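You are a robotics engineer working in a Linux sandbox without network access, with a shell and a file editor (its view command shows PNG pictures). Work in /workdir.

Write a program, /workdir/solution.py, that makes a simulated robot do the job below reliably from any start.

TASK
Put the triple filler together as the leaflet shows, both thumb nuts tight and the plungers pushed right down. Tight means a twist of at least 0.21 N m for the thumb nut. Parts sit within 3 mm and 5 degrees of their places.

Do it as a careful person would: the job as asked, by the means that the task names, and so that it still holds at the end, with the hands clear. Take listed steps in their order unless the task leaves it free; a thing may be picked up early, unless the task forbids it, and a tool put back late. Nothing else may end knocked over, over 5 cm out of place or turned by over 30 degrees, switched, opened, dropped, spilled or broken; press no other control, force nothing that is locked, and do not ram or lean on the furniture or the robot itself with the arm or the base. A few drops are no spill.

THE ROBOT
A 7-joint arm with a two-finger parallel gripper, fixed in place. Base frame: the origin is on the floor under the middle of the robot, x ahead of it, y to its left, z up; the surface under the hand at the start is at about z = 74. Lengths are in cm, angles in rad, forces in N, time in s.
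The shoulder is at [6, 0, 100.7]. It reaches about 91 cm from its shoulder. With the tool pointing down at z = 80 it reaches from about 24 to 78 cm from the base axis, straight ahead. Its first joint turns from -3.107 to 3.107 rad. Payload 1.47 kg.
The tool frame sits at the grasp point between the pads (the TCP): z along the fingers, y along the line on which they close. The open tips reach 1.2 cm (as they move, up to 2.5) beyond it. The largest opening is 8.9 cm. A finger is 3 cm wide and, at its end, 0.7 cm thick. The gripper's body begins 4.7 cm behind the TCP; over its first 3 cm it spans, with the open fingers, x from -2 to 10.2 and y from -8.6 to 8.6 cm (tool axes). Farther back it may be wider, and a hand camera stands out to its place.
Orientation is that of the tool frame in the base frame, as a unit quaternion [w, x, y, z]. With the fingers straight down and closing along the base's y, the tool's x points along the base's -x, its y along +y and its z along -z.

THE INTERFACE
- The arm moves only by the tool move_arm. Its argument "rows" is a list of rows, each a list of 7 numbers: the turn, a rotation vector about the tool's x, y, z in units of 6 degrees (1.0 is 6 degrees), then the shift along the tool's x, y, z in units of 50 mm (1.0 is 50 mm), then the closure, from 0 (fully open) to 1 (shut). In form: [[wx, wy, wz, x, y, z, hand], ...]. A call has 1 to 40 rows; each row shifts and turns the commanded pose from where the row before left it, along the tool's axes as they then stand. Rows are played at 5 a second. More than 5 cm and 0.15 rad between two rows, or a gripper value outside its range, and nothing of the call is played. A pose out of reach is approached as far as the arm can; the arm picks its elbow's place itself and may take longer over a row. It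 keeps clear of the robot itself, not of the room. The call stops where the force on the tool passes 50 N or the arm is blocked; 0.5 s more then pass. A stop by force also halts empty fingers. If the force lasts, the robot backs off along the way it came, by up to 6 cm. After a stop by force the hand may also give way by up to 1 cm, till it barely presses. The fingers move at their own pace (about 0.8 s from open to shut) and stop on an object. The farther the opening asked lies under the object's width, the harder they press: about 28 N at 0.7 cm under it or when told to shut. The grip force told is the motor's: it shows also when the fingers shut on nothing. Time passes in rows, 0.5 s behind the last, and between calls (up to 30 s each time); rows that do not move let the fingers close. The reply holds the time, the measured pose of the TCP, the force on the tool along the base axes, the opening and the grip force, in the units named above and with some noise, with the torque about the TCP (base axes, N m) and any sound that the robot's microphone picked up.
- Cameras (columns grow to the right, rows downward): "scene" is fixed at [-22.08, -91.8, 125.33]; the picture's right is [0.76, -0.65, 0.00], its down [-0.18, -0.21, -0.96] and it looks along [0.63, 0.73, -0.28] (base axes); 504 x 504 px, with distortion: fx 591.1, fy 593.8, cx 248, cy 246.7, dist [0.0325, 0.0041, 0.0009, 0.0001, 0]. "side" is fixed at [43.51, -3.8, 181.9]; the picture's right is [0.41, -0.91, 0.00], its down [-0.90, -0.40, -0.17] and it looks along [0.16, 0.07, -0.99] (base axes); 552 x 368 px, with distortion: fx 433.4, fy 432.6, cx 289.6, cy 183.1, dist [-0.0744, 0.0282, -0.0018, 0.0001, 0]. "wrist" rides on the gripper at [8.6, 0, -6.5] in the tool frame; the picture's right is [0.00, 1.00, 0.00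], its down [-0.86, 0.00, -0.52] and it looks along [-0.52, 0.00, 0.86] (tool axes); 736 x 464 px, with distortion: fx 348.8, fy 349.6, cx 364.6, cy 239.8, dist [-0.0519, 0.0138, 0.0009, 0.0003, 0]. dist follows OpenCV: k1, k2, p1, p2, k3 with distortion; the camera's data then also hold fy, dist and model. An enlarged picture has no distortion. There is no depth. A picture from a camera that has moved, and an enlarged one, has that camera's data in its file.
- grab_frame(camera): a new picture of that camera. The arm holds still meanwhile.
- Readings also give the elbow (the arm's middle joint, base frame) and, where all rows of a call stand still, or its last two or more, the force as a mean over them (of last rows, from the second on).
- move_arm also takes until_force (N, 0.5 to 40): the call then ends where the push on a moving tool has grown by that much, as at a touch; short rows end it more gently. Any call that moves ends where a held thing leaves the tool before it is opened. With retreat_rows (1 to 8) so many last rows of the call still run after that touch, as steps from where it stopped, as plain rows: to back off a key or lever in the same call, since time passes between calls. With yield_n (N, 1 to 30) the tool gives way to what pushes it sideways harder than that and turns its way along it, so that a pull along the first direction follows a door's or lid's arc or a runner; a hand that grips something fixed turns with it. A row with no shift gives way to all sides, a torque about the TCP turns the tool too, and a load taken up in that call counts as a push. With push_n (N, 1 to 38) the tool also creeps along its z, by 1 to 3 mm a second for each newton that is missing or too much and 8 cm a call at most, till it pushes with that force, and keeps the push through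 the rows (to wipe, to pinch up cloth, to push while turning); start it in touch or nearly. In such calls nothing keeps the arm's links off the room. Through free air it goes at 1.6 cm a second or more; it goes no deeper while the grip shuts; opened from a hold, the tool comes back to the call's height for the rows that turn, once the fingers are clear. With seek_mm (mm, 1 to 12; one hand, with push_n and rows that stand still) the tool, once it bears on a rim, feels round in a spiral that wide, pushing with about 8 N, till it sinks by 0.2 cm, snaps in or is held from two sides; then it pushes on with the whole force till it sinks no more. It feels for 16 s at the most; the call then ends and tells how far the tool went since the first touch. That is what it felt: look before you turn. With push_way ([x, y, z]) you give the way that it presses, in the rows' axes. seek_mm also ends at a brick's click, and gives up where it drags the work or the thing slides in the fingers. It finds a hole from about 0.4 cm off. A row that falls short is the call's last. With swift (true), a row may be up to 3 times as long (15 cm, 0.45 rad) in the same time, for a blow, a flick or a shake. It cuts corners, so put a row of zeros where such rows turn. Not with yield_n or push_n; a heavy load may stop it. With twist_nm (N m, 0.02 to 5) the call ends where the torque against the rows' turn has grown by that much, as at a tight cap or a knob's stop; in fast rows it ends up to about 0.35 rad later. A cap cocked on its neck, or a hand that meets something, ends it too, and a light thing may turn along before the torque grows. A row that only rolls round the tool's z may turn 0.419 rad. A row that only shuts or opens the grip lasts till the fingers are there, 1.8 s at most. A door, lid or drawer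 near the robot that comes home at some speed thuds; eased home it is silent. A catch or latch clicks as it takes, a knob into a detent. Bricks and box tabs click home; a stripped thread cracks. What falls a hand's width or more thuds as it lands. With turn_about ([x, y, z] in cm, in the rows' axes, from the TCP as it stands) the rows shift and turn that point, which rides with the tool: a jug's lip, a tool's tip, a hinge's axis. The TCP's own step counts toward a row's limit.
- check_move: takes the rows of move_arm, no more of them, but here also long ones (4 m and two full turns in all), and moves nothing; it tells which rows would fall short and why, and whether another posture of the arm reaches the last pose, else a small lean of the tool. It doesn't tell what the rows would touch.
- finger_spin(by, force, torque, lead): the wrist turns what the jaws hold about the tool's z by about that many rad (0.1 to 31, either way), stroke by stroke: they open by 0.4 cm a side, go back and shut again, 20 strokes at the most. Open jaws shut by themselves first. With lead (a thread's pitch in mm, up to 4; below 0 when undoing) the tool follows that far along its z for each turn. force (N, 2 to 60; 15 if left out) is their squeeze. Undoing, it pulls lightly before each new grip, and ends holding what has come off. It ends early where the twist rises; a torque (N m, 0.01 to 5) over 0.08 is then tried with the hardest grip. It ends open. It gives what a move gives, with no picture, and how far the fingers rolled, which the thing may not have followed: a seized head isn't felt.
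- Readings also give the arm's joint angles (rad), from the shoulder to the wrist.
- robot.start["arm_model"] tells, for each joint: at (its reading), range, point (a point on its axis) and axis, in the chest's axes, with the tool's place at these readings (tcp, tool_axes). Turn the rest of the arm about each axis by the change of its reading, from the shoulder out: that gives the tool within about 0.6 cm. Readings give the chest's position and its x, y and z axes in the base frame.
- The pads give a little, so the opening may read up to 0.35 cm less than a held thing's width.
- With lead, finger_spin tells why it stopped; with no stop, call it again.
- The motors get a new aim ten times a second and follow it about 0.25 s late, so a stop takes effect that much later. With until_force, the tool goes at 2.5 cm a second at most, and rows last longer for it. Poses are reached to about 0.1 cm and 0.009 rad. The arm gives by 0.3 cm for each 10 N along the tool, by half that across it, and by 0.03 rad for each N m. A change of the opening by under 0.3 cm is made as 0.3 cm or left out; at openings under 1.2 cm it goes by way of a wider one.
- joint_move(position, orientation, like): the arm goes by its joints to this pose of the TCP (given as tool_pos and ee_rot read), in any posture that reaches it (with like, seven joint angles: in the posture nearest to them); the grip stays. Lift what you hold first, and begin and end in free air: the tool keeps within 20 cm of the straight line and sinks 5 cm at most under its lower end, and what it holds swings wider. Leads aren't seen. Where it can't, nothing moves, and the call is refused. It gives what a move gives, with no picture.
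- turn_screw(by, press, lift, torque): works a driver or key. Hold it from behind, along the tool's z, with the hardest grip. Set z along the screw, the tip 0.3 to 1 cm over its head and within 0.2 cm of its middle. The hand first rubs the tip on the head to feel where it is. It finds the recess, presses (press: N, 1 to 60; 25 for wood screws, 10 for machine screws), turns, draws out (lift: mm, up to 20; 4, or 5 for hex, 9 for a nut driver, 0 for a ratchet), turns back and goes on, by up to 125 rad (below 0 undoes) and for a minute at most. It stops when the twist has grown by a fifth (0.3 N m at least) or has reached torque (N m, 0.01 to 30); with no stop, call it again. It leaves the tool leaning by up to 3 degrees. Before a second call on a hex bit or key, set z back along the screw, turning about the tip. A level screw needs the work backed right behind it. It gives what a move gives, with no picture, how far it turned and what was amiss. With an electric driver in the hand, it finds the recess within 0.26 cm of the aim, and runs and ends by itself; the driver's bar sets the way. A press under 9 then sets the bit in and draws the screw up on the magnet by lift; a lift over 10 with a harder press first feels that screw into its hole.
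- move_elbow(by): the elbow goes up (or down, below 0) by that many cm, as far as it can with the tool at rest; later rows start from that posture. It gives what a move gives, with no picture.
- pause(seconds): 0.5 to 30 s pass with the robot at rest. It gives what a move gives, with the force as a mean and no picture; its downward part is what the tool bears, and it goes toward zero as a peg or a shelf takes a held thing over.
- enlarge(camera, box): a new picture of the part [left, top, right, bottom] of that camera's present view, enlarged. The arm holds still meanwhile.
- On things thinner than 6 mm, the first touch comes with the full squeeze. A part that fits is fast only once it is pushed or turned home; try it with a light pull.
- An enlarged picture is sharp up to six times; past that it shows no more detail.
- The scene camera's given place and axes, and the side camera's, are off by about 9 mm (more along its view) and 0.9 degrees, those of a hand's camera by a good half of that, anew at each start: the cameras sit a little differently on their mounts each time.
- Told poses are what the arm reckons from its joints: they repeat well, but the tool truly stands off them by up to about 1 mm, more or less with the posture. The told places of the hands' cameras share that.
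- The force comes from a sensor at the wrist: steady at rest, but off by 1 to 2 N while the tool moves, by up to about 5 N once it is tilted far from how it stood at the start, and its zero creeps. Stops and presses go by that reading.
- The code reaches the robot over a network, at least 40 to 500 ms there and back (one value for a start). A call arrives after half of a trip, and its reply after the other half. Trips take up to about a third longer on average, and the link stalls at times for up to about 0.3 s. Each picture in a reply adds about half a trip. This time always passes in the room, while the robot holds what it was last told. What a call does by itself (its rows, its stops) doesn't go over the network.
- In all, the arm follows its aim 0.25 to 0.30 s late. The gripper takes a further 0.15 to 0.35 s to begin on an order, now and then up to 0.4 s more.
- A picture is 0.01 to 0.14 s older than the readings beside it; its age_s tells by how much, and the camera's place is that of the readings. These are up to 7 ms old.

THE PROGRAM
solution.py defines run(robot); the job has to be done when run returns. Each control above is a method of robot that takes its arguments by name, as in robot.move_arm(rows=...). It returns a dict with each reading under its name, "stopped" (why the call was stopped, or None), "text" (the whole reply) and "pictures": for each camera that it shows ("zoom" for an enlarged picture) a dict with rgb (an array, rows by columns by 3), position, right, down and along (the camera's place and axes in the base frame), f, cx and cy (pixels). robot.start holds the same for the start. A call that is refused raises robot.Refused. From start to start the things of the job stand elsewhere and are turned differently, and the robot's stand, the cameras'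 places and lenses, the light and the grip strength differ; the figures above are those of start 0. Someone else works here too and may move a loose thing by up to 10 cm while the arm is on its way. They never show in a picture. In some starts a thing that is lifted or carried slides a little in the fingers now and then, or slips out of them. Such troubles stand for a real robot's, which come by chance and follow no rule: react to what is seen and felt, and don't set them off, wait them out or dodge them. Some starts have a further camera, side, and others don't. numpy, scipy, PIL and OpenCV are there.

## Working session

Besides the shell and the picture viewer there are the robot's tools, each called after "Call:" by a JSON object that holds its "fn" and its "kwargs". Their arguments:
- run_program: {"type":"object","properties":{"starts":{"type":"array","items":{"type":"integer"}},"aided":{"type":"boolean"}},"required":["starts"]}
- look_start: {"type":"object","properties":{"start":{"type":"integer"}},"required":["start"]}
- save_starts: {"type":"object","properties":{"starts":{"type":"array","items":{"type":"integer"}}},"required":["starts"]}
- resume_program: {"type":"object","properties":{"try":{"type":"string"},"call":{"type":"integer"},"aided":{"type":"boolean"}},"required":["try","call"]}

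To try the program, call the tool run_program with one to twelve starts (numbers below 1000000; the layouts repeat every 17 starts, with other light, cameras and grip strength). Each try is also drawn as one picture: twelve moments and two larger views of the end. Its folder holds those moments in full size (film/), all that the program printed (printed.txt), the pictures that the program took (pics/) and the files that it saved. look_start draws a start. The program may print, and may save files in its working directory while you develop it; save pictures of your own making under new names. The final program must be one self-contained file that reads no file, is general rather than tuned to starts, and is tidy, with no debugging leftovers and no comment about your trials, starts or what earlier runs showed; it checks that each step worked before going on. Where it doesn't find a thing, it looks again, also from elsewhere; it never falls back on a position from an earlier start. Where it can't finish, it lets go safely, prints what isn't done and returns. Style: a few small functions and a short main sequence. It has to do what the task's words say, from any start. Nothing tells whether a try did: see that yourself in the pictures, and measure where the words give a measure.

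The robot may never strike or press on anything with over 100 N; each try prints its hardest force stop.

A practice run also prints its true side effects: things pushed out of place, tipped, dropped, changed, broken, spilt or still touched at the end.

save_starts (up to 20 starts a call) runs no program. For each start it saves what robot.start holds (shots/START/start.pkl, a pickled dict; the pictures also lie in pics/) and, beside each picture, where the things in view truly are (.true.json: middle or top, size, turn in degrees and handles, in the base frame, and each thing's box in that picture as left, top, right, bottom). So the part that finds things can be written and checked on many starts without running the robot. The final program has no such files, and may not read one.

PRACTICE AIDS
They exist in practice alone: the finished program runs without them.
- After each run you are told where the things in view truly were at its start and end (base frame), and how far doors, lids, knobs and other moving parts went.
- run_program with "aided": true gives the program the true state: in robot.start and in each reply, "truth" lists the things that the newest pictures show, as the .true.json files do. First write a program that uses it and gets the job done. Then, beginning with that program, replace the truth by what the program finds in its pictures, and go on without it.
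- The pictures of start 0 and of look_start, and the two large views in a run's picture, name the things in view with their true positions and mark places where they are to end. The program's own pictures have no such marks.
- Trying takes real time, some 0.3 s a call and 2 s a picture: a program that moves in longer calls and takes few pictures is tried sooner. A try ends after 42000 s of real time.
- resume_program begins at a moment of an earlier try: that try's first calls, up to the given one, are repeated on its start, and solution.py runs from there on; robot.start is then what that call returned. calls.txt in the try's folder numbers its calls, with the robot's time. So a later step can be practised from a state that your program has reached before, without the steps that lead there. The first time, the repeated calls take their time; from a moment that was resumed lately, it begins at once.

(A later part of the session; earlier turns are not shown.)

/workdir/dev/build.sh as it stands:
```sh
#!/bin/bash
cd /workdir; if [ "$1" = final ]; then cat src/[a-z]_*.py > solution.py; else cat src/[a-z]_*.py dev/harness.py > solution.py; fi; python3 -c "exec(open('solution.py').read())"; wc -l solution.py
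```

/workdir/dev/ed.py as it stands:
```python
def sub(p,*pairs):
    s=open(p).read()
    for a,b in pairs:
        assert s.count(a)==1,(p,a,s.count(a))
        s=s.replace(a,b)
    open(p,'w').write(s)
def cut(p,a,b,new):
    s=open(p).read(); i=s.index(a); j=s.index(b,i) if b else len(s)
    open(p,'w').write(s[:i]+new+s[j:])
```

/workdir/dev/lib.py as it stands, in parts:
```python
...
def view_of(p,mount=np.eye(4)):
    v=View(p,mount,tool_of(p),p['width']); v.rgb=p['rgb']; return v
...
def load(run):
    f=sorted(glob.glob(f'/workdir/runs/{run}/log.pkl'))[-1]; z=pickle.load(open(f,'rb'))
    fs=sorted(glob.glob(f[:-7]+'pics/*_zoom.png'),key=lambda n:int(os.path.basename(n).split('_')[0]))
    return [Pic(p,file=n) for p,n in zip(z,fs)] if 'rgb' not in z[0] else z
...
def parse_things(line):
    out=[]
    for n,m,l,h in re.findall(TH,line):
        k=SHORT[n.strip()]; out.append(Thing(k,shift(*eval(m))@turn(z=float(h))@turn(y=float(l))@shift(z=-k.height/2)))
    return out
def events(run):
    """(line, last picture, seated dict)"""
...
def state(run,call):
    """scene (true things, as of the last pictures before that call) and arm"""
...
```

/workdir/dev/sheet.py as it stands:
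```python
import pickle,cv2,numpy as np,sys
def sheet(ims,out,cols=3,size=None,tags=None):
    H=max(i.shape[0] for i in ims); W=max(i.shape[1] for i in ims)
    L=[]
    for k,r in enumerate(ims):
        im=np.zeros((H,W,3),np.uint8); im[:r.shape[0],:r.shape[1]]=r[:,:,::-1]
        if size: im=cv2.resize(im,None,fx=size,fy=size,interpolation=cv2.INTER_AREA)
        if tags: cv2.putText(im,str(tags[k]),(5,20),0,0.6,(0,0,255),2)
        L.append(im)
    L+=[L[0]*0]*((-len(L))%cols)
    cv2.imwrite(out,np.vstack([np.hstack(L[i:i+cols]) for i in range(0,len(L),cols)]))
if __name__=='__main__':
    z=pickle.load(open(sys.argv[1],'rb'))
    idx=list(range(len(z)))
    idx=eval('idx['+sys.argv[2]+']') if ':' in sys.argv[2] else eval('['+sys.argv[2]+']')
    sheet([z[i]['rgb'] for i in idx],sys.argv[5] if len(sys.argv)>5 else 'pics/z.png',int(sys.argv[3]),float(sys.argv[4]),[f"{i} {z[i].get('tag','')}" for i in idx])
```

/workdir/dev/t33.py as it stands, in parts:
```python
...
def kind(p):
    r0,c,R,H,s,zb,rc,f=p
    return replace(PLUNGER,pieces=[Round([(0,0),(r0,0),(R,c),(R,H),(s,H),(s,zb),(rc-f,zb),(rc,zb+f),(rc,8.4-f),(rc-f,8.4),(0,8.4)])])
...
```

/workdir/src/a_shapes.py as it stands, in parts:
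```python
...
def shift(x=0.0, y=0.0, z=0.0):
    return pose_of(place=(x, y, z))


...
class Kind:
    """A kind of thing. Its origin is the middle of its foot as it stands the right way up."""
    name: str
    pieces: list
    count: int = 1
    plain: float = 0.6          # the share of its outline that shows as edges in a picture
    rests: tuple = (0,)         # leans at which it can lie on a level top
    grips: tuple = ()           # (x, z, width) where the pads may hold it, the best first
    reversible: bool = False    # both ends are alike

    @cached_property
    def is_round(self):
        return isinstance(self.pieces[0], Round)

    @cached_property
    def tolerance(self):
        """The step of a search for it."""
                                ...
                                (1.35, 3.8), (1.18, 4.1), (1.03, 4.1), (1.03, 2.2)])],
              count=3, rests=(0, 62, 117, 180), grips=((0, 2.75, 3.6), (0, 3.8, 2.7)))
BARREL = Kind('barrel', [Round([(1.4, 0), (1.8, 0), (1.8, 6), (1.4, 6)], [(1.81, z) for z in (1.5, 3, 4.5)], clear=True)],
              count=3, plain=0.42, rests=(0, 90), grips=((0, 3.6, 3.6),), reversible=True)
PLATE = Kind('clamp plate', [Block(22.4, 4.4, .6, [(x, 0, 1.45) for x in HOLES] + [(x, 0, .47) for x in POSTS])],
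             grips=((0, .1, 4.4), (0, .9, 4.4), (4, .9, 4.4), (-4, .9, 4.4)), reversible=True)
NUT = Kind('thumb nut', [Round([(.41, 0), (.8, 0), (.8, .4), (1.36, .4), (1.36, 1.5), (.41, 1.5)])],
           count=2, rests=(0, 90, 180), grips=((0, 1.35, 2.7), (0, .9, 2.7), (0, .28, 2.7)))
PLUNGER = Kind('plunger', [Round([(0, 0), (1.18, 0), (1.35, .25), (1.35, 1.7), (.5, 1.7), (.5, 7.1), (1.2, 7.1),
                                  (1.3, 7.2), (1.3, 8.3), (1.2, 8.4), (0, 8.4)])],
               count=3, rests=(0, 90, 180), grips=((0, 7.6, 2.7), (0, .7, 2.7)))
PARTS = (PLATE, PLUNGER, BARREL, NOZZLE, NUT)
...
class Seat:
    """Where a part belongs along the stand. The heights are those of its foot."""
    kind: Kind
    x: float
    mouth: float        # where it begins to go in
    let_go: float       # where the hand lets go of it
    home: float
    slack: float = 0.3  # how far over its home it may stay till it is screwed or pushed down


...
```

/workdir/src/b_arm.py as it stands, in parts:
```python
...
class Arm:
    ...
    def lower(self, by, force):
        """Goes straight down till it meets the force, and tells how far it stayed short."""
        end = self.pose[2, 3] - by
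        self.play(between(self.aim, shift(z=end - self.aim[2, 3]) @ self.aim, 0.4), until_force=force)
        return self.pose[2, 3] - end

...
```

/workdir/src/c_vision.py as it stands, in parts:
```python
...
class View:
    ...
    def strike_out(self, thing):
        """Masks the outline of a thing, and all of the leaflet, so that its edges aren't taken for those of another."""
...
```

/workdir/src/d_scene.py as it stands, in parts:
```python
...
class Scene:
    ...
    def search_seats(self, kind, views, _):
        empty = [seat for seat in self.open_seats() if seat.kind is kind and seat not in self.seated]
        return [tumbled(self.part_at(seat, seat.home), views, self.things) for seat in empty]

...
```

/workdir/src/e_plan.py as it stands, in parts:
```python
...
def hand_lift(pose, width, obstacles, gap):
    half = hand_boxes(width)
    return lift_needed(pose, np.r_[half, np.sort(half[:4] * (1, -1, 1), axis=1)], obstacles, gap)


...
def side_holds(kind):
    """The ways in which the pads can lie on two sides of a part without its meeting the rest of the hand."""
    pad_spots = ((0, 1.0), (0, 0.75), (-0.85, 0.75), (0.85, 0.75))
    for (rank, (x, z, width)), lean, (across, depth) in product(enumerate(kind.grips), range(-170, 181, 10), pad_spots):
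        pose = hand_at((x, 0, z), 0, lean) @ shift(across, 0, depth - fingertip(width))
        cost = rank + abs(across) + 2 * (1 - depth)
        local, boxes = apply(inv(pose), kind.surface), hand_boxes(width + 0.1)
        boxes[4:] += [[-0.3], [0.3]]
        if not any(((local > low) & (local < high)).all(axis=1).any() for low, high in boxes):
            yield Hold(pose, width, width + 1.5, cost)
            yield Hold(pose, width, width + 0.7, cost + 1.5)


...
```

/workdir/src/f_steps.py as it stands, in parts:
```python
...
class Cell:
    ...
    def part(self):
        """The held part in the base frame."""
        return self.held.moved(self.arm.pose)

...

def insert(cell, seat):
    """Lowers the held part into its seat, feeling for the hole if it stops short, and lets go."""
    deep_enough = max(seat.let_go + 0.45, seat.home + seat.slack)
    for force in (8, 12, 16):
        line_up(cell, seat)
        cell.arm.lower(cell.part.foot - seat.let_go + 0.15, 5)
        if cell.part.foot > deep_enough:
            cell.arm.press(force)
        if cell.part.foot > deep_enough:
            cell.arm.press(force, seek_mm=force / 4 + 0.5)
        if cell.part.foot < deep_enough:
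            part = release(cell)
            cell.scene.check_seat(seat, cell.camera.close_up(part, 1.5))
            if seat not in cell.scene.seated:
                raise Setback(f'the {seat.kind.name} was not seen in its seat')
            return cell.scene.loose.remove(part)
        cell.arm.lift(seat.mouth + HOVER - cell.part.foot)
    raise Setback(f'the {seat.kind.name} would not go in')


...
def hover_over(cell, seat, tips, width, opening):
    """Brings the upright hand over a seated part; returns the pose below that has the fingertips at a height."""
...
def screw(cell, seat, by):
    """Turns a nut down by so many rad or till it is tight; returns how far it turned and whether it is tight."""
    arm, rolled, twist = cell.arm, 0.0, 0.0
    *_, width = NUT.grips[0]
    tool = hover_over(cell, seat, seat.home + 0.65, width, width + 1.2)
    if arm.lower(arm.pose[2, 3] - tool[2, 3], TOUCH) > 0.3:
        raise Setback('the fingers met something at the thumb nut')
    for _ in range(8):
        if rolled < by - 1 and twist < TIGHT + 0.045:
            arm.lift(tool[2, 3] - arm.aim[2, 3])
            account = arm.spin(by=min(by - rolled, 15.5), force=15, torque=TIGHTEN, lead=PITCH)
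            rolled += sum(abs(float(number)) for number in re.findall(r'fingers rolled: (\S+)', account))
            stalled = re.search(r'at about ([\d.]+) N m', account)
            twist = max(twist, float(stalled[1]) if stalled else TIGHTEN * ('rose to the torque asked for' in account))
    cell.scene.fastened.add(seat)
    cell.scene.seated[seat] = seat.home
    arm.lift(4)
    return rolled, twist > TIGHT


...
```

Call:
{"fn": "resume_program", "kwargs": {"try": "034_start107", "call": 222, "aided": true}}

```text
start 107: the program ran to its end; ended at 524 s after 4 calls; force stops 0; side effects: none; picture: runs/039_start107/film.png
truly, at the start (base frame, cm): filler stand middle [52.4, -7.6, 81.1], turned 104.0 degrees; filler nozzle middle [75.5, 10.7, 76.0], turned 25.0 degrees; filler barrel middle [79.2, -25.4, 77.0], turned -177.0 degrees; filler plunger middle [70.3, 26.5, 78.2], turned 82.0 degrees; filler nozzle middle [81.9, 25.1, 76.0], turned -155.0 degrees; filler barrel middle [52.1, -40.9, 77.0], turned -64.0 degrees; filler plunger middle [58.6, 24.0, 78.8], turned -102.0 degrees; filler nozzle middle [64.3, -1.1, 76.0], turned -174.0 degrees; filler barrel middle [53.3, -26.0, 77.0], turned 152.0 degrees; filler plunger middle [59.9, 10.0, 78.2], turned 64.0 degrees; clamp plate middle [65.9, -28.2, 75.9], turned -87.0 degrees; thumb nut middle [79.6, -10.3, 74.7], turned -90.0 degrees; thumb nut middle [76.0, -15.1, 74.7], turned 71.0 degrees; filler rack middle [55.1, 24.7, 75.7], turned -102.0 degrees; plate rest middle [65.9, -28.2, 74.8], turned -87.0 degrees
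truly, at the end (base frame, cm): filler stand middle [52.6, -7.4, 81.1], turned 104.0 degrees; filler nozzle middle [52.6, -7.5, 79.0], turned -9.0 degrees; filler barrel middle [79.2, -25.4, 77.0], turned -177.0 degrees; filler plunger middle [70.3, 26.5, 78.2], turned 82.0 degrees; filler nozzle middle [51.1, -1.7, 79.0], turned 5.0 degrees; filler barrel middle [52.1, -40.9, 77.0], turned -64.0 degrees; filler plunger middle [58.6, 24.0, 78.8], turned -102.0 degrees; filler nozzle middle [53.8, -12.2, 79.0], turned 157.0 degrees; filler barrel middle [53.3, -26.0, 77.0], turned 152.0 degrees; filler plunger middle [59.9, 10.0, 78.2], turned 64.0 degrees; clamp plate middle [65.9, -28.2, 75.9], turned -87.0 degrees; thumb nut middle [79.6, -10.3, 74.7], turned -90.0 degrees; thumb nut middle [76.0, -15.1, 74.7], turned 71.0 degrees; filler rack middle [55.1, 24.7, 75.7], turned -102.0 degrees; plate rest middle [65.9, -28.2, 74.8], turned -87.0 degrees; leaflet middle [93.8, -1.9, 87.3], turned -89.0 degrees
time: 519.9
tool_pos: [52.16, -2.81, 83.02]
ee_rot: [-0.056, 0.899, -0.123, -0.417]
contact_force: [0.1, -0.2, 0.0]
ft_torque: [0.01, -0.02, -0.07]
gripper_width: 3.56
grasp_force: 27.9
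joint angles: [-0.049, 0.904, -0.126, 1.183, 0.185, 1.927, 0.084]
elbow: [32.22, -1.9, 114.7]
joints allow a turn about the tool's z of: [3.316, -3.84]
chest position: [0.01, 0.0, 100.69]
chest axes: [[1.0, 0.0, 0.0], [0.0, 1.0, 0.0], [0.0, 0.0, 1.0]]
[([52.6, -7.5, 81.1], 0, [74.0, 88.1]), ([52.6, -7.5, 79.0], 0, [77.0, 81.1]), ([51.4, -2.6, 80.5], 0, [78.5, 82.6]), ([53.8, -12.3, 79.0], 0, [77.0, 81.1])]
opened [52.14, -2.81, 82.98] [-0.056, 0.899, -0.123, -0.417] [0.1, -0.2, 0.2] 5.12 [([52.6, -7.4, 81.1], 0, [74.0, 88.1]), ([52.6, -7.5, 79.0], 0, [77.0, 81.1]), ([51.1, -1.7, 79.0], 0, [77.0, 81.1]), ([53.8, -12.2, 79.0], 0, [77.0, 81.1])]
```

```bash
cd /workdir && cat > solution.py <<'E'
import numpy as np
from scipy.spatial.transform import Rotation
def show(robot,tag):
    p=robot.pause(seconds=0.5); r=robot.grab_frame(camera='wrist')
    print(tag,p['tool_pos'],p['contact_force'],p['gripper_width'],[(t['centre'],t['tilt']) for t in r['truth'] if 'nozzle' in t['name'] or 'stand' in t['name']])
def run(robot):
    R=Rotation.from_quat(np.roll(robot.start['ee_rot'],-1)).as_matrix()
    d=(R.T@[0,0,-0.02]/5).tolist()
    r=robot.move_arm(rows=[[0.]*3+d+[1]]*3,until_force=5)
    show(robot,'lowered')
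    r=robot.move_arm(rows=[[0.]*6+[1-5.1/8.9]])
    show(robot,'opened')
E
```

```text
(no output)
```

Call:
{"fn": "resume_program", "kwargs": {"try": "034_start107", "call": 222, "aided": true}}

```text
start 107: the program ran to its end; ended at 527 s after 6 calls; force stops 0; side effects: none; picture: runs/040_start107/film.png
truly, at the start (base frame, cm): filler stand middle [52.4, -7.6, 81.1], turned 104.0 degrees; filler nozzle middle [75.5, 10.7, 76.0], turned 25.0 degrees; filler barrel middle [79.2, -25.4, 77.0], turned -177.0 degrees; filler plunger middle [70.3, 26.5, 78.2], turned 82.0 degrees; filler nozzle middle [81.9, 25.1, 76.0], turned -155.0 degrees; filler barrel middle [52.1, -40.9, 77.0], turned -64.0 degrees; filler plunger middle [58.6, 24.0, 78.8], turned -102.0 degrees; filler nozzle middle [64.3, -1.1, 76.0], turned -174.0 degrees; filler barrel middle [53.3, -26.0, 77.0], turned 152.0 degrees; filler plunger middle [59.9, 10.0, 78.2], turned 64.0 degrees; clamp plate middle [65.9, -28.2, 75.9], turned -87.0 degrees; thumb nut middle [79.6, -10.3, 74.7], turned -90.0 degrees; thumb nut middle [76.0, -15.1, 74.7], turned 71.0 degrees; filler rack middle [55.1, 24.7, 75.7], turned -102.0 degrees; plate rest middle [65.9, -28.2, 74.8], turned -87.0 degrees
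truly, at the end (base frame, cm): filler stand middle [52.7, -7.5, 81.1], turned 104.0 degrees; filler nozzle middle [52.7, -7.5, 79.0], turned -9.0 degrees; filler barrel middle [79.2, -25.4, 77.0], turned -177.0 degrees; filler plunger middle [70.3, 26.5, 78.2], turned 82.0 degrees; filler nozzle middle [51.6, -2.6, 79.0], turned 24.0 degrees; filler barrel middle [52.1, -40.9, 77.0], turned -64.0 degrees; filler plunger middle [58.6, 24.0, 78.8], turned -102.0 degrees; filler nozzle middle [53.8, -12.3, 79.0], turned 157.0 degrees; filler barrel middle [53.3, -26.0, 77.0], turned 152.0 degrees; filler plunger middle [59.9, 10.0, 78.2], turned 64.0 degrees; clamp plate middle [65.9, -28.2, 75.9], turned -87.0 degrees; thumb nut middle [79.6, -10.3, 74.7], turned -90.0 degrees; thumb nut middle [76.0, -15.1, 74.7], turned 71.0 degrees; filler rack middle [55.1, 24.7, 75.7], turned -102.0 degrees; plate rest middle [65.9, -28.2, 74.8], turned -87.0 degrees; leaflet middle [93.8, -1.9, 87.3], turned -89.0 degrees
lowered [52.14, -2.81, 82.91] [0.1, -0.2, -0.2] 3.56 [([52.6, -7.5, 81.1], 0), ([52.6, -7.5, 79.0], 0), ([51.4, -2.6, 80.4], 0), ([53.8, -12.3, 79.0], 0)]
opened [52.14, -2.81, 82.91] [0.1, -0.1, 0.0] 5.12 [([52.7, -7.5, 81.1], 0), ([52.7, -7.5, 79.0], 0), ([51.6, -2.6, 79.0], 0), ([53.8, -12.3, 79.0], 0)]
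```

```bash
cd /workdir && sed -i 's/\[0,0,-0.02\]/[0,0,-0.4]/; s/\]\*3,until_force=5/]*4,until_force=3/' solution.py && sed -i "s/    show(robot,'lowered')/    show(robot,'lowered'); robot.enlarge(camera='wrist',box=[200,50,530,330])/" solution.py && cat solution.py
```

```text
import numpy as np
from scipy.spatial.transform import Rotation
def show(robot,tag):
    p=robot.pause(seconds=0.5); r=robot.grab_frame(camera='wrist')
    print(tag,p['tool_pos'],p['contact_force'],p['gripper_width'],[(t['centre'],t['tilt']) for t in r['truth'] if 'nozzle' in t['name'] or 'stand' in t['name']])
def run(robot):
    R=Rotation.from_quat(np.roll(robot.start['ee_rot'],-1)).as_matrix()
    d=(R.T@[0,0,-0.4]/5).tolist()
    r=robot.move_arm(rows=[[0.]*3+d+[1]]*4,until_force=3)
    show(robot,'lowered'); robot.enlarge(camera='wrist',box=[200,50,530,330])
    r=robot.move_arm(rows=[[0.]*6+[1-5.1/8.9]])
    show(robot,'opened')
```

Call:
{"fn": "resume_program", "kwargs": {"try": "034_start107", "call": 222, "aided": true}}

```text
start 107: the program ran to its end; ended at 528 s after 7 calls; force stops 0; side effects: none; picture: runs/041_start107/film.png
truly, at the start (base frame, cm): filler stand middle [52.4, -7.6, 81.1], turned 104.0 degrees; filler nozzle middle [75.5, 10.7, 76.0], turned 25.0 degrees; filler barrel middle [79.2, -25.4, 77.0], turned -177.0 degrees; filler plunger middle [70.3, 26.5, 78.2], turned 82.0 degrees; filler nozzle middle [81.9, 25.1, 76.0], turned -155.0 degrees; filler barrel middle [52.1, -40.9, 77.0], turned -64.0 degrees; filler plunger middle [58.6, 24.0, 78.8], turned -102.0 degrees; filler nozzle middle [64.3, -1.1, 76.0], turned -174.0 degrees; filler barrel middle [53.3, -26.0, 77.0], turned 152.0 degrees; filler plunger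 middle [59.9, 10.0, 78.2], turned 64.0 degrees; clamp plate middle [65.9, -28.2, 75.9], turned -87.0 degrees; thumb nut middle [79.6, -10.3, 74.7], turned -90.0 degrees; thumb nut middle [76.0, -15.1, 74.7], turned 71.0 degrees; filler rack middle [55.1, 24.7, 75.7], turned -102.0 degrees; plate rest middle [65.9, -28.2, 74.8], turned -87.0 degrees
truly, at the end (base frame, cm): filler stand middle [52.6, -7.5, 81.1], turned 104.0 degrees; filler nozzle middle [52.6, -7.5, 79.0], turned -8.0 degrees; filler barrel middle [79.2, -25.4, 77.0], turned -177.0 degrees; filler plunger middle [70.3, 26.5, 78.2], turned 82.0 degrees; filler nozzle middle [51.4, -2.6, 79.0], turned 4.0 degrees; filler barrel middle [52.1, -40.9, 77.0], turned -64.0 degrees; filler plunger middle [58.6, 24.0, 78.8], turned -102.0 degrees; filler nozzle middle [53.8, -12.3, 79.0], turned 158.0 degrees; filler barrel middle [53.3, -26.0, 77.0], turned 152.0 degrees; filler plunger middle [59.9, 10.0, 78.2], turned 64.0 degrees; clamp plate middle [65.9, -28.2, 75.9], turned -87.0 degrees; thumb nut middle [79.6, -10.3, 74.7], turned -90.0 degrees; thumb nut middle [76.0, -15.1, 74.7], turned 71.0 degrees; filler rack middle [55.1, 24.7, 75.7], turned -102.0 degrees; plate rest middle [65.9, -28.2, 74.8], turned -87.0 degrees; leaflet middle [93.8, -1.9, 87.3], turned -89.0 degrees
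lowered [52.16, -2.82, 82.32] [0.2, -0.2, 0.3] 3.56 [([52.6, -7.5, 81.1], 0), ([52.6, -7.5, 79.0], 0), ([51.4, -2.6, 79.8], 0), ([53.8, -12.3, 79.0], 0)]
opened [52.16, -2.82, 82.32] [0.2, -0.1, 0.1] 5.12 [([52.6, -7.5, 81.1], 0), ([52.6, -7.5, 79.0], 0), ([51.4, -2.6, 79.0], 0), ([53.8, -12.3, 79.0], 0)]
```

```bash
cd /workdir && python3 - <<'E'
import sys; sys.path.insert(0,'dev')
from ed import *
sub('src/a_shapes.py',
 ("    grips: tuple = ()           # (x, z, width) where the pads may hold it, the best first\n","    grips: tuple = ()           # (x, z) where the pads may hold it, the best first\n    width: float = 0.0          # between the pads\n"),
 ("grips=((0, 2.75, 3.6), (0, 3.8, 2.7)))","grips=((0, 2.75),), width=3.6)"),
 ("grips=((0, 3.6, 3.6),), reversible","grips=((0, 3.6),), width=3.6, reversible"),
 ("grips=((0, .1, 4.4), (0, .9, 4.4), (4, .9, 4.4), (-4, .9, 4.4)), reversible","grips=((0, .1), (0, .9), (4, .9), (-4, .9)), width=4.4, reversible"),
 ("grips=((0, 1.35, 2.7), (0, .9, 2.7), (0, .28, 2.7)))","grips=((0, 1.35), (0, .9), (0, .28)), width=2.7)"),
 ("grips=((0, 7.6, 2.7), (0, .7, 2.7)))","grips=((0, 7.6), (0, .7)), width=2.7)"),
 ("    let_go: float       # where the hand lets go of it","    let_go: float       # the highest at which the hand may let go of it"))
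sub('src/e_plan.py',
 ("    pad_spots = ((0, 1.0)","    width, pad_spots = kind.width, ((0, 1.0)"),
 ("(rank, (x, z, width))","(rank, (x, z))"))
sub('src/f_steps.py',
 ("    *_, width = NUT.grips[0]\n    tool = hover_over(cell, seat, seat.home + 0.65, width, width + 1.2)","    tool = hover_over(cell, seat, seat.home + 0.65, NUT.width, NUT.width + 1.2)"),
 ("def insert(cell, seat):",'''def lowest_foot(cell, seat):
    """How low the hand has room to take the held part, so that it falls as little as possible."""
    at_home, obstacles = shift(z=seat.home - cell.part.foot) @ cell.arm.pose, cell.scene.obstacles()
    lift = max(hand_lift(at_home, width, obstacles, 0.25) for width in (cell.hold.width, cell.hold.opening))
    return min(seat.home + lift, seat.let_go)


def insert(cell, seat):'''),
 ("cell.arm.lower(cell.part.foot - seat.let_go + 0.15, 5)","cell.arm.lower(cell.part.foot - lowest_foot(cell, seat) + 0.15, 5)"))
E
grep -h -A12 ">>> insert.*b nut" runs/03[23]_*/log.txt | grep "until_force': 5" | cut -c1-260 | awk '{print ($0 ~ /as was asked/) ? "touch" : "free"}' | sort | uniq -c
grep -h -A12 ">>> insert.*b nut" runs/033_start46/log.txt | cut -c1-260 | head -16
dev/build.sh
```

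```text
      2 free
     15 touch
# >>> insert  seat(mb nut -9.85)
243 move_arm {'rows': 31, 'until_force': 6.0} t585.3 p[63.62, -14.8, 92.17] F[-0.1, -0.5, -1.1] T[0.08, 0.0, -0.03] w2.59 g27.5 
244 pause {'seconds': 0.5} t586.6 p[63.61, -14.82, 92.15] F[-0.2, -0.7, -1.2] T[0.12, -0.03, -0.02] w2.59 g28.0 mean force: [-0.16, -0.54, -1.12]
245 enlarge {'camera': 'wrist', 'box': [0, 0, 736, 464]} pic69
# find_stand    -> 1.06 stand[63.55, -4.96, 81.05] l0.0 h89.9 fits 1.06
246 pause {'seconds': 0.5} t588.4 p[63.62, -14.81, 92.15] F[-0.1, -0.6, -1.0] T[0.1, -0.01, -0.02] w2.59 g28.0 mean force: [-0.13, -0.51, -1.11]
247 enlarge {'camera': 'wrist', 'box': [236.19, 248.47, 458.43, 447.69]} pic70
# as_held mb nut[63.62, -14.79, 90.1] l0.1 h94.8 [63.6, -14.8, 92.2, -0.0, -0.0, -0.6]  -> 1.18 mb nut[63.62, -14.79, 90.1] l0.1 h94.8 fits 0.91 0.54 0.82 0.49 0.86
248 move_arm {'rows': 1, 'until_force': 6.0} t590.0 p[63.52, -14.84, 92.14] F[-0.2, -0.5, -1.0] T[0.07, -0.03, -0.02] w2.59 g27.3 
249 move_arm {'rows': 6, 'until_force': 5} t592.3 p[63.5, -14.83, 90.03] F[-0.2, -0.2, -0.1] T[0.05, -0.02, -0.03] w2.59 g27.2 stopped in row 6: the force on the tool changed by as much as was asked; the commanded pose now lies on the row's line, as far along 
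250 move_arm {'rows': 1} t593.7 p[63.5, -14.83, 90.03] F[-0.2, -0.3, -0.2] T[0.06, -0.02, -0.03] w4.21 g0.0 mean force: [-0.21, -0.35, -0.32]
251 move_arm {'rows': 7} t595.9 p[63.56, -14.88, 94.08] F[-0.1, -0.3, -0.5] T[0.05, 0.0, -0.03] w4.21 g0.0 
252 pause {'seconds': 0.5} t597.2 p[63.57, -14.88, 94.05] F[-0.2, -0.2, -0.6] T[0.04, -0.03, -0.03] w4.21 g0.0 mean force: [-0.22, -0.34, -0.5]
--
# >>> insert  seat(mb nut 9.85)
265 move_arm {'rows': 34, 'until_force': 6.0} t638.7 p[63.56, 4.94, 92.05] F[-0.3, -0.4, -1.1] T[0.06, -0.03, -0.03] w2.74 g28.8 
1649 solution.py
```

```bash
cd /workdir && python3 - <<'E'
import sys; sys.path.insert(0,'dev')
from ed import *
sub('src/f_steps.py',
 ('"""How low the hand has room to take the held part, so that it falls as little as possible."""','"""How low to take the held part. A nozzle has to fall the last bit, so it goes as low as the hand has room for."""'),
 ("    return min(seat.home + lift, seat.let_go)\n","    return min(seat.home + lift, seat.let_go) if seat.kind is NOZZLE else seat.let_go\n"))
E
dev/build.sh; echo "STEPS=dict(list(STEPS.items())[:2])" >> solution.py
```

```text
1649 solution.py
```

Call:
{"fn": "run_program", "kwargs": {"starts": [107,120,104,113,115,108], "aided": true}}

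```text
start 107: the program ran to its end; ended at 268 s after 106 calls; force stops 0; side effects: none; picture: runs/042_start107/film.png
truly, at the start (base frame, cm): filler stand middle [52.4, -7.6, 81.1], turned 104.0 degrees; filler nozzle middle [75.5, 10.7, 76.0], turned 25.0 degrees; filler barrel middle [79.2, -25.4, 77.0], turned -177.0 degrees; filler plunger middle [70.3, 26.5, 78.2], turned 82.0 degrees; filler nozzle middle [81.9, 25.1, 76.0], turned -155.0 degrees; filler barrel middle [52.1, -40.9, 77.0], turned -64.0 degrees; filler plunger middle [58.6, 24.0, 78.8], turned -102.0 degrees; filler nozzle middle [64.3, -1.1, 76.0], turned -174.0 degrees; filler barrel middle [53.3, -26.0, 77.0], turned 152.0 degrees; filler plunger middle [59.9, 10.0, 78.2], turned 64.0 degrees; clamp plate middle [65.9, -28.2, 75.9], turned -87.0 degrees; thumb nut middle [79.6, -10.3, 74.7], turned -90.0 degrees; thumb nut middle [76.0, -15.1, 74.7], turned 71.0 degrees; filler rack middle [55.1, 24.7, 75.7], turned -102.0 degrees; plate rest middle [65.9, -28.2, 74.8], turned -87.0 degrees
truly, at the end (base frame, cm): filler stand middle [52.4, -7.6, 81.1], turned 104.0 degrees; filler nozzle middle [52.4, -7.5, 79.0], turned -24.0 degrees; filler barrel middle [79.2, -25.4, 77.0], turned -177.0 degrees; filler plunger middle [70.3, 26.5, 78.2], turned 82.0 degrees; filler nozzle middle [51.3, -2.7, 79.0], turned -114.0 degrees; filler barrel middle [52.1, -40.9, 77.0], turned -64.0 degrees; filler plunger middle [58.6, 24.0, 78.8], turned -102.0 degrees; filler nozzle middle [53.5, -12.4, 79.0], turned 139.0 degrees; filler barrel middle [53.3, -26.0, 77.0], turned 152.0 degrees; filler plunger middle [59.9, 10.0, 78.2], turned 64.0 degrees; clamp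 plate middle [65.9, -28.2, 75.9], turned -87.0 degrees; thumb nut middle [79.6, -10.3, 74.7], turned -90.0 degrees; thumb nut middle [76.0, -15.1, 74.7], turned 71.0 degrees; filler rack middle [55.1, 24.7, 75.7], turned -102.0 degrees; plate rest middle [65.9, -28.2, 74.8], turned -87.0 degrees; leaflet middle [93.8, -1.9, 87.3], turned -89.0 degrees
The filler is assembled.
cpu 87 s, 33 pics, 263 MB

start 120: the program ran to its end; ended at 294 s after 108 calls; force stops 0; side effects: none; picture: runs/042_start120/film.png
truly, at the start (base frame, cm): filler stand middle [54.3, 5.8, 81.1], turned -103.0 degrees; filler nozzle middle [79.4, 43.7, 76.0], turned -98.0 degrees; filler barrel middle [76.3, -2.6, 77.0], turned 65.0 degrees; filler plunger middle [51.4, 39.0, 78.2], turned -135.0 degrees; filler nozzle middle [78.6, 34.7, 76.0], turned -128.0 degrees; filler barrel middle [57.3, -28.7, 77.0], turned -31.0 degrees; filler plunger middle [50.6, 27.2, 78.2], turned -12.0 degrees; filler nozzle middle [65.3, 48.6, 76.0], turned 128.0 degrees; filler barrel middle [55.5, -21.0, 77.0], turned 170.0 degrees; filler plunger middle [70.0, 26.0, 78.8], turned -90.0 degrees; clamp plate middle [71.1, -19.3, 75.9], turned -92.0 degrees; thumb nut middle [66.6, -3.6, 74.7], turned -99.0 degrees; thumb nut middle [66.0, 8.0, 74.7], turned 116.0 degrees
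truly, at the end (base frame, cm): filler stand middle [54.3, 5.8, 81.1], turned -103.0 degrees; filler nozzle middle [55.4, 10.6, 79.0], turned -76.0 degrees; filler barrel middle [76.3, -2.6, 77.0], turned 65.0 degrees; filler plunger middle [51.4, 39.0, 78.2], turned -135.0 degrees; filler nozzle middle [53.2, 0.9, 79.0], turned 168.0 degrees; filler barrel middle [57.3, -28.7, 77.0], turned -31.0 degrees; filler plunger middle [50.6, 27.2, 78.2], turned -12.0 degrees; filler nozzle middle [54.3, 5.8, 79.0], turned 87.0 degrees; filler barrel middle [55.5, -21.0, 77.0], turned 170.0 degrees; filler plunger middle [70.0, 26.0, 78.8], turned -90.0 degrees; clamp plate middle [71.1, -19.3, 75.9], turned -92.0 degrees; thumb nut middle [66.6, -3.6, 74.7], turned -99.0 degrees; thumb nut middle [66.0, 8.0, 74.7], turned 116.0 degrees; filler rack middle [66.5, 32.0, 75.7], turned -90.0 degrees; leaflet middle [91.1, 9.0, 87.3], turned -92.0 degrees; plate rest middle [71.1, -19.3, 74.8], turned -92.0 degrees
The filler is assembled.
cpu 54 s, 33 pics, 265 MB

start 104: the program ran to its end; ended at 230 s after 107 calls; force stops 0; side effects: none; picture: runs/042_start104/film.png
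truly, at the start (base frame, cm): filler stand middle [64.5, 3.8, 81.1], turned -90.0 degrees; filler nozzle middle [81.5, 39.2, 76.0], turned 4.0 degrees; filler barrel middle [76.9, -8.0, 77.0], turned 138.0 degrees; filler plunger middle [61.1, 44.5, 78.2], turned 119.0 degrees; filler nozzle middle [49.3, 5.4, 76.0], turned 29.0 degrees; filler barrel middle [54.3, -1.5, 77.0], turned -38.0 degrees; filler plunger middle [58.3, 30.7, 78.8], turned -88.0 degrees; filler nozzle middle [48.5, 13.1, 76.0], turned -130.0 degrees; filler barrel middle [44.3, -16.0, 77.0], turned 46.0 degrees; filler plunger middle [58.5, 24.7, 78.8], turned -88.0 degrees; clamp plate middle [69.6, -23.6, 75.9], turned -97.0 degrees; thumb nut middle [72.8, 18.9, 74.7], turned -95.0 degrees; thumb nut middle [74.0, 6.3, 74.7], turned 163.0 degrees; filler rack middle [54.8, 30.6, 75.7], turned -88.0 degrees
truly, at the end (base frame, cm): filler stand middle [64.5, 3.8, 81.1], turned -90.0 degrees; filler nozzle middle [64.5, 8.9, 79.0], turned 35.0 degrees; filler barrel middle [76.9, -8.0, 77.0], turned 138.0 degrees; filler plunger middle [61.1, 44.5, 78.2], turned 119.0 degrees; filler nozzle middle [64.5, -1.1, 79.0], turned -10.0 degrees; filler barrel middle [54.3, -1.5, 77.0], turned -38.0 degrees; filler plunger middle [58.3, 30.7, 78.8], turned -88.0 degrees; filler nozzle middle [64.4, 3.8, 79.0], turned -86.0 degrees; filler barrel middle [44.3, -16.0, 77.0], turned 46.0 degrees; filler plunger middle [58.5, 24.7, 78.8], turned -88.0 degrees; clamp plate middle [69.6, -23.6, 75.9], turned -97.0 degrees; thumb nut middle [72.8, 18.9, 74.7], turned -95.0 degrees; thumb nut middle [74.0, 6.3, 74.7], turned 163.0 degrees; filler rack middle [54.8, 30.6, 75.7], turned -88.0 degrees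; leaflet middle [94.6, 2.9, 87.3], turned -89.0 degrees; plate rest middle [69.6, -23.6, 74.8], turned -97.0 degrees
The filler is assembled.
cpu 107 s, 33 pics, 267 MB

start 113: the program ran to its end; ended at 283 s after 107 calls; force stops 0; side effects: none; picture: runs/042_start113/film.png
truly, at the start (base frame, cm): filler stand middle [63.5, 0.0, 81.1], turned -90.0 degrees; filler nozzle middle [81.7, 32.3, 76.0], turned -59.0 degrees; filler barrel middle [41.5, -25.6, 77.0], turned 82.0 degrees; filler plunger middle [54.1, 30.2, 78.2], turned -96.0 degrees; filler nozzle middle [42.3, 11.8, 76.0], turned 125.0 degrees; filler barrel middle [58.7, -25.6, 77.0], turned -174.0 degrees; filler plunger middle [57.1, 23.7, 78.2], turned 66.0 degrees; filler nozzle middle [65.5, 15.8, 76.0], turned -2.0 degrees; filler barrel middle [55.3, -17.3, 77.0], turned 108.0 degrees; filler plunger middle [70.0, 21.0, 78.8], turned -90.0 degrees; clamp plate middle [74.3, -27.6, 75.9], turned -97.0 degrees; thumb nut middle [78.4, 1.1, 74.7], turned 6.0 degrees; thumb nut middle [76.0, -4.4, 74.7], turned -159.0 degrees; filler rack middle [66.5, 27.0, 75.7], turned -90.0 degrees
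truly, at the end (base frame, cm): filler stand middle [63.5, 0.0, 81.1], turned -90.0 degrees; filler nozzle middle [63.5, 5.0, 79.0], turned -16.0 degrees; filler barrel middle [41.5, -25.6, 77.0], turned 82.0 degrees; filler plunger middle [54.1, 30.2, 78.2], turned -96.0 degrees; filler nozzle middle [63.5, 0.0, 79.0], turned 45.0 degrees; filler barrel middle [58.7, -25.6, 77.0], turned -174.0 degrees; filler plunger middle [57.1, 23.7, 78.2], turned 66.0 degrees; filler nozzle middle [63.5, -5.0, 79.0], turned -19.0 degrees; filler barrel middle [55.3, -17.3, 77.0], turned 108.0 degrees; filler plunger middle [70.0, 21.0, 78.8], turned -90.0 degrees; clamp plate middle [74.3, -27.6, 75.9], turned -97.0 degrees; thumb nut middle [78.4, 1.1, 74.7], turned 6.0 degrees; thumb nut middle [76.0, -4.4, 74.7], turned -159.0 degrees; filler rack middle [66.5, 27.0, 75.7], turned -90.0 degrees; leaflet middle [94.4, 5.2, 87.3], turned -91.0 degrees; plate rest middle [74.3, -27.6, 74.8], turned -97.0 degrees
The filler is assembled.
cpu 56 s, 33 pics, 264 MB

start 115: the program ran to its end; ended at 246 s after 106 calls; force stops 0; side effects: none; picture: runs/042_start115/film.png
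truly, at the start (base frame, cm): filler stand middle [57.6, -2.0, 81.1], turned 166.0 degrees; filler nozzle middle [55.6, 13.6, 76.0], turned 164.0 degrees; filler barrel middle [51.3, -30.8, 77.0], turned 49.0 degrees; filler plunger middle [44.7, 11.5, 78.2], turned -61.0 degrees; filler nozzle middle [57.2, 31.0, 76.0], turned -122.0 degrees; filler barrel middle [54.2, -21.9, 77.0], turned -103.0 degrees; filler plunger middle [72.2, 18.8, 78.8], turned -85.0 degrees; filler nozzle middle [85.8, 17.3, 76.0], turned 110.0 degrees; filler barrel middle [57.3, -42.9, 77.0], turned -38.0 degrees; filler plunger middle [72.7, 12.8, 78.8], turned -85.0 degrees; clamp plate middle [71.5, -34.2, 75.9], turned -67.0 degrees; thumb nut middle [77.6, 2.4, 74.7], turned 20.0 degrees; thumb nut middle [69.8, -20.0, 74.7], turned -98.0 degrees; filler rack middle [68.7, 18.5, 75.7], turned -85.0 degrees
truly, at the end (base frame, cm): filler stand middle [57.6, -2.0, 81.1], turned 166.0 degrees; filler nozzle middle [62.4, -3.2, 79.0], turned 147.0 degrees; filler barrel middle [51.3, -30.8, 77.0], turned 49.0 degrees; filler plunger middle [44.7, 11.5, 78.2], turned -61.0 degrees; filler nozzle middle [57.6, -2.1, 79.0], turned -137.0 degrees; filler barrel middle [54.2, -21.9, 77.0], turned -103.0 degrees; filler plunger middle [72.2, 18.8, 78.8], turned -85.0 degrees; filler nozzle middle [52.8, -0.9, 79.0], turned -124.0 degrees; filler barrel middle [57.3, -42.9, 77.0], turned -38.0 degrees; filler plunger middle [72.7, 12.8, 78.8], turned -85.0 degrees; clamp plate middle [71.5, -34.2, 75.9], turned -67.0 degrees; thumb nut middle [77.6, 2.4, 74.7], turned 20.0 degrees; thumb nut middle [69.8, -20.0, 74.7], turned -98.0 degrees; filler rack middle [68.7, 18.5, 75.7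], turned -85.0 degrees; plate rest middle [71.5, -34.2, 74.8], turned -67.0 degrees; leaflet middle [94.7, -8.6, 87.3], turned -91.0 degrees
The filler is assembled.
cpu 56 s, 33 pics, 259 MB

start 108: the program ran to its end; ended at 362 s after 138 calls; force stops 0; side effects: none; picture: runs/042_start108/film.png
truly, at the start (base frame, cm): filler stand middle [63.8, -0.2, 81.1], turned -88.0 degrees; filler nozzle middle [52.2, 35.4, 76.0], turned -97.0 degrees; filler barrel middle [51.2, -7.5, 77.0], turned 148.0 degrees; filler plunger middle [59.3, 40.8, 78.2], turned -119.0 degrees; filler nozzle middle [81.8, 25.8, 76.0], turned -116.0 degrees; filler barrel middle [51.4, -27.0, 77.0], turned 39.0 degrees; filler plunger middle [67.8, 29.6, 78.8], turned -108.0 degrees; filler nozzle middle [50.6, 18.3, 76.0], turned -72.0 degrees; filler barrel middle [73.9, -10.8, 77.0], turned 139.0 degrees; filler plunger middle [58.9, 16.2, 78.2], turned 106.0 degrees; clamp plate middle [68.5, -28.1, 75.9], turned -79.0 degrees; thumb nut middle [76.4, 8.3, 74.7], turned 31.0 degrees; thumb nut middle [74.8, 2.3, 74.7], turned 136.0 degrees; filler rack middle [64.5, 30.7, 75.7], turned -108.0 degrees
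truly, at the end (base frame, cm): filler stand middle [63.8, -0.2, 81.1], turned -88.0 degrees; filler nozzle middle [63.6, 4.8, 79.0], turned 178.0 degrees; filler barrel middle [51.2, -7.5, 77.0], turned 148.0 degrees; filler plunger middle [59.3, 40.8, 78.2], turned -119.0 degrees; filler nozzle middle [63.8, -0.2, 79.0], turned -127.0 degrees; filler barrel middle [51.4, -27.0, 77.0], turned 39.0 degrees; filler plunger middle [67.8, 29.6, 78.8], turned -108.0 degrees; filler nozzle middle [64.0, -5.3, 79.0], turned -145.0 degrees; filler barrel middle [73.9, -10.8, 77.0], turned 139.0 degrees; filler plunger middle [58.9, 16.2, 78.2], turned 106.0 degrees; clamp plate middle [68.5, -28.1, 75.9], turned -79.0 degrees; thumb nut middle [76.4, 8.3, 74.7], turned 31.0 degrees; thumb nut middle [74.8, 2.3, 74.7], turned 136.0 degrees; filler rack middle [64.5, 30.7, 75.7], turned -108.0 degrees; leaflet middle [94.1, -1.8, 87.3], turned -87.0 degrees; plate rest middle [68.5, -28.1, 74.8], turned -79.0 degrees
The filler is assembled.
cpu 94 s, 37 pics, 267 MB
```

```bash
cd /workdir/dev && export OMP_NUM_THREADS=1 OPENBLAS_NUM_THREADS=1 && cat > t_drop.py <<'E'
import re,glob,sys
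for f in sorted(glob.glob(f'/workdir/runs/{sys.argv[1]}_*/log.txt')):
    off=None; out=[]
    for l in open(f):
        m=re.match(r'# as_held nozzle.*? \[(\S+), (\S+), (\S+), (\S+), (\S+), .*-> \S+ nozzle\[\S+, \S+, (\S+)\]',l)
        if m: off=float(m[6])-2.05-74-float(m[3]); lean=(float(m[4])**2+float(m[5])**2)**.5
        if "until_force': 5}" in l and off is not None:
            z=float(re.search(r' p\[\S+, \S+, (\S+)\]',l)[1]); out.append('fall %.2f lean %d %s'%(z+off-3,lean,'TOUCH' if 'asked' in l else '')); off=None
    print(f.split('/')[3],out)
E
python3 t_drop.py 042
cat > t_phantom.py <<'E'
from lib import *
run=sys.argv[1]; z=load(run); out=[]
for line,z,pic,seated in events(run):
    if line.startswith('# find_stand'): stand=parse_things(line.split('->')[1])[0]
    if line.startswith('# take_stock'):
        views=[view_of(p,p['mount']) for p in z[pic-11:pic+1]]
        sc,_=state(run,z[pic]['n']); sc.stand=stand; sc.seated=seated
        for v,t in product(views,sc.things): v.strike_out(t)
        out.append((z[pic]['n'],[(k.name[-4:],round(l,2)) for k in PARTS for l,t in sc.search_seats(k,views,0)]))
print(run,out)
E
for s in 107 120 104 113 115 108; do python3 t_phantom.py 042_start$s & done; wait
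```

```text
042_start104 ['fall 1.13 lean 0 ', 'fall 1.09 lean 0 ', 'fall 1.04 lean 39 ']
042_start107 ['fall 0.94 lean 0 ', 'fall 0.98 lean 0 ', 'fall 1.15 lean 20 ']
042_start108 ['fall 1.09 lean 0 ', 'fall 1.20 lean 20 ', 'fall 0.96 lean 49 ']
042_start113 ['fall 0.92 lean 10 ', 'fall 0.96 lean 0 ', 'fall 1.03 lean 30 ']
042_start115 ['fall 1.03 lean 0 ', 'fall 1.03 lean 0 ', 'fall 0.97 lean 30 ']
042_start120 ['fall 1.46 lean 20 ', 'fall 1.22 lean 20 ', 'fall 1.37 lean 39 ']Traceback (most recent call last):
  File "/workdir/dev/t_phantom.py", line 7, in <module>
    sc,_=state(run,z[pic]['n']); sc.stand=stand; sc.seated=seated
    ^^^^
ValueError: too many values to unpack (expected 2)
Traceback (most recent call last):
  File "/workdir/dev/t_phantom.py", line 7, in <module>
    sc,_=state(run,z[pic]['n']); sc.stand=stand; sc.seated=seated
    ^^^^
ValueError: too many values to unpack (expected 2)
Traceback (most recent call last):
  File "/workdir/dev/t_phantom.py", line 7, in <module>
    sc,_=state(run,z[pic]['n']); sc.stand=stand; sc.seated=seated
    ^^^^
ValueError: too many values to unpack (expected 2)
Traceback (most recent call last):
  File "/workdir/dev/t_phantom.py", line 7, in <module>
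    sc,_=state(run,z[pic]['n']); sc.stand=stand; sc.seated=seated
    ^^^^
ValueError: too many values to unpack (expected 2)
Traceback (most recent call last):
  File "/workdir/dev/t_phantom.py", line 7, in <module>
    sc,_=state(run,z[pic]['n']); sc.stand=stand; sc.seated=seated
    ^^^^
ValueError: too many values to unpack (expected 2)
Traceback (most recent call last):
  File "/workdir/dev/t_phantom.py", line 7, in <module>
    sc,_=state(run,z[pic]['n']); sc.stand=stand; sc.seated=seated
    ^^^^
ValueError: too many values to unpack (expected 2)
```

```bash
cd /workdir/dev && export OMP_NUM_THREADS=1 OPENBLAS_NUM_THREADS=1 && sed -i 's/sc,_=state/sc,*_=state/' t_phantom.py && for s in 107 120 104 113 115 108; do python3 t_phantom.py 042_start$s & done; wait; cd ..; dev/build.sh; echo "DROPS=0.2" >> solution.py
```

```text
042_start107 [(39, [('zzle', np.float64(0.18)), ('zzle', np.float64(0.14)), ('zzle', np.float64(0.14))])]
042_start104 [(38, [('zzle', np.float64(0.16)), ('zzle', np.float64(0.13)), ('zzle', np.float64(0.2))])]
042_start120 [(38, [('zzle', np.float64(0.15)), ('zzle', np.float64(0.12)), ('zzle', np.float64(0.16))])]
042_start115 [(39, [('zzle', np.float64(0.1)), ('zzle', np.float64(0.24)), ('zzle', np.float64(0.13))])]
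042_start113 [(38, [('zzle', np.float64(0.14)), ('zzle', np.float64(0.18)), ('zzle', np.float64(0.14))])]
042_start108 [(39, [('zzle', np.float64(0.13)), ('zzle', np.float64(0.21)), ('zzle', np.float64(0.18))])]
1649 solution.py
```

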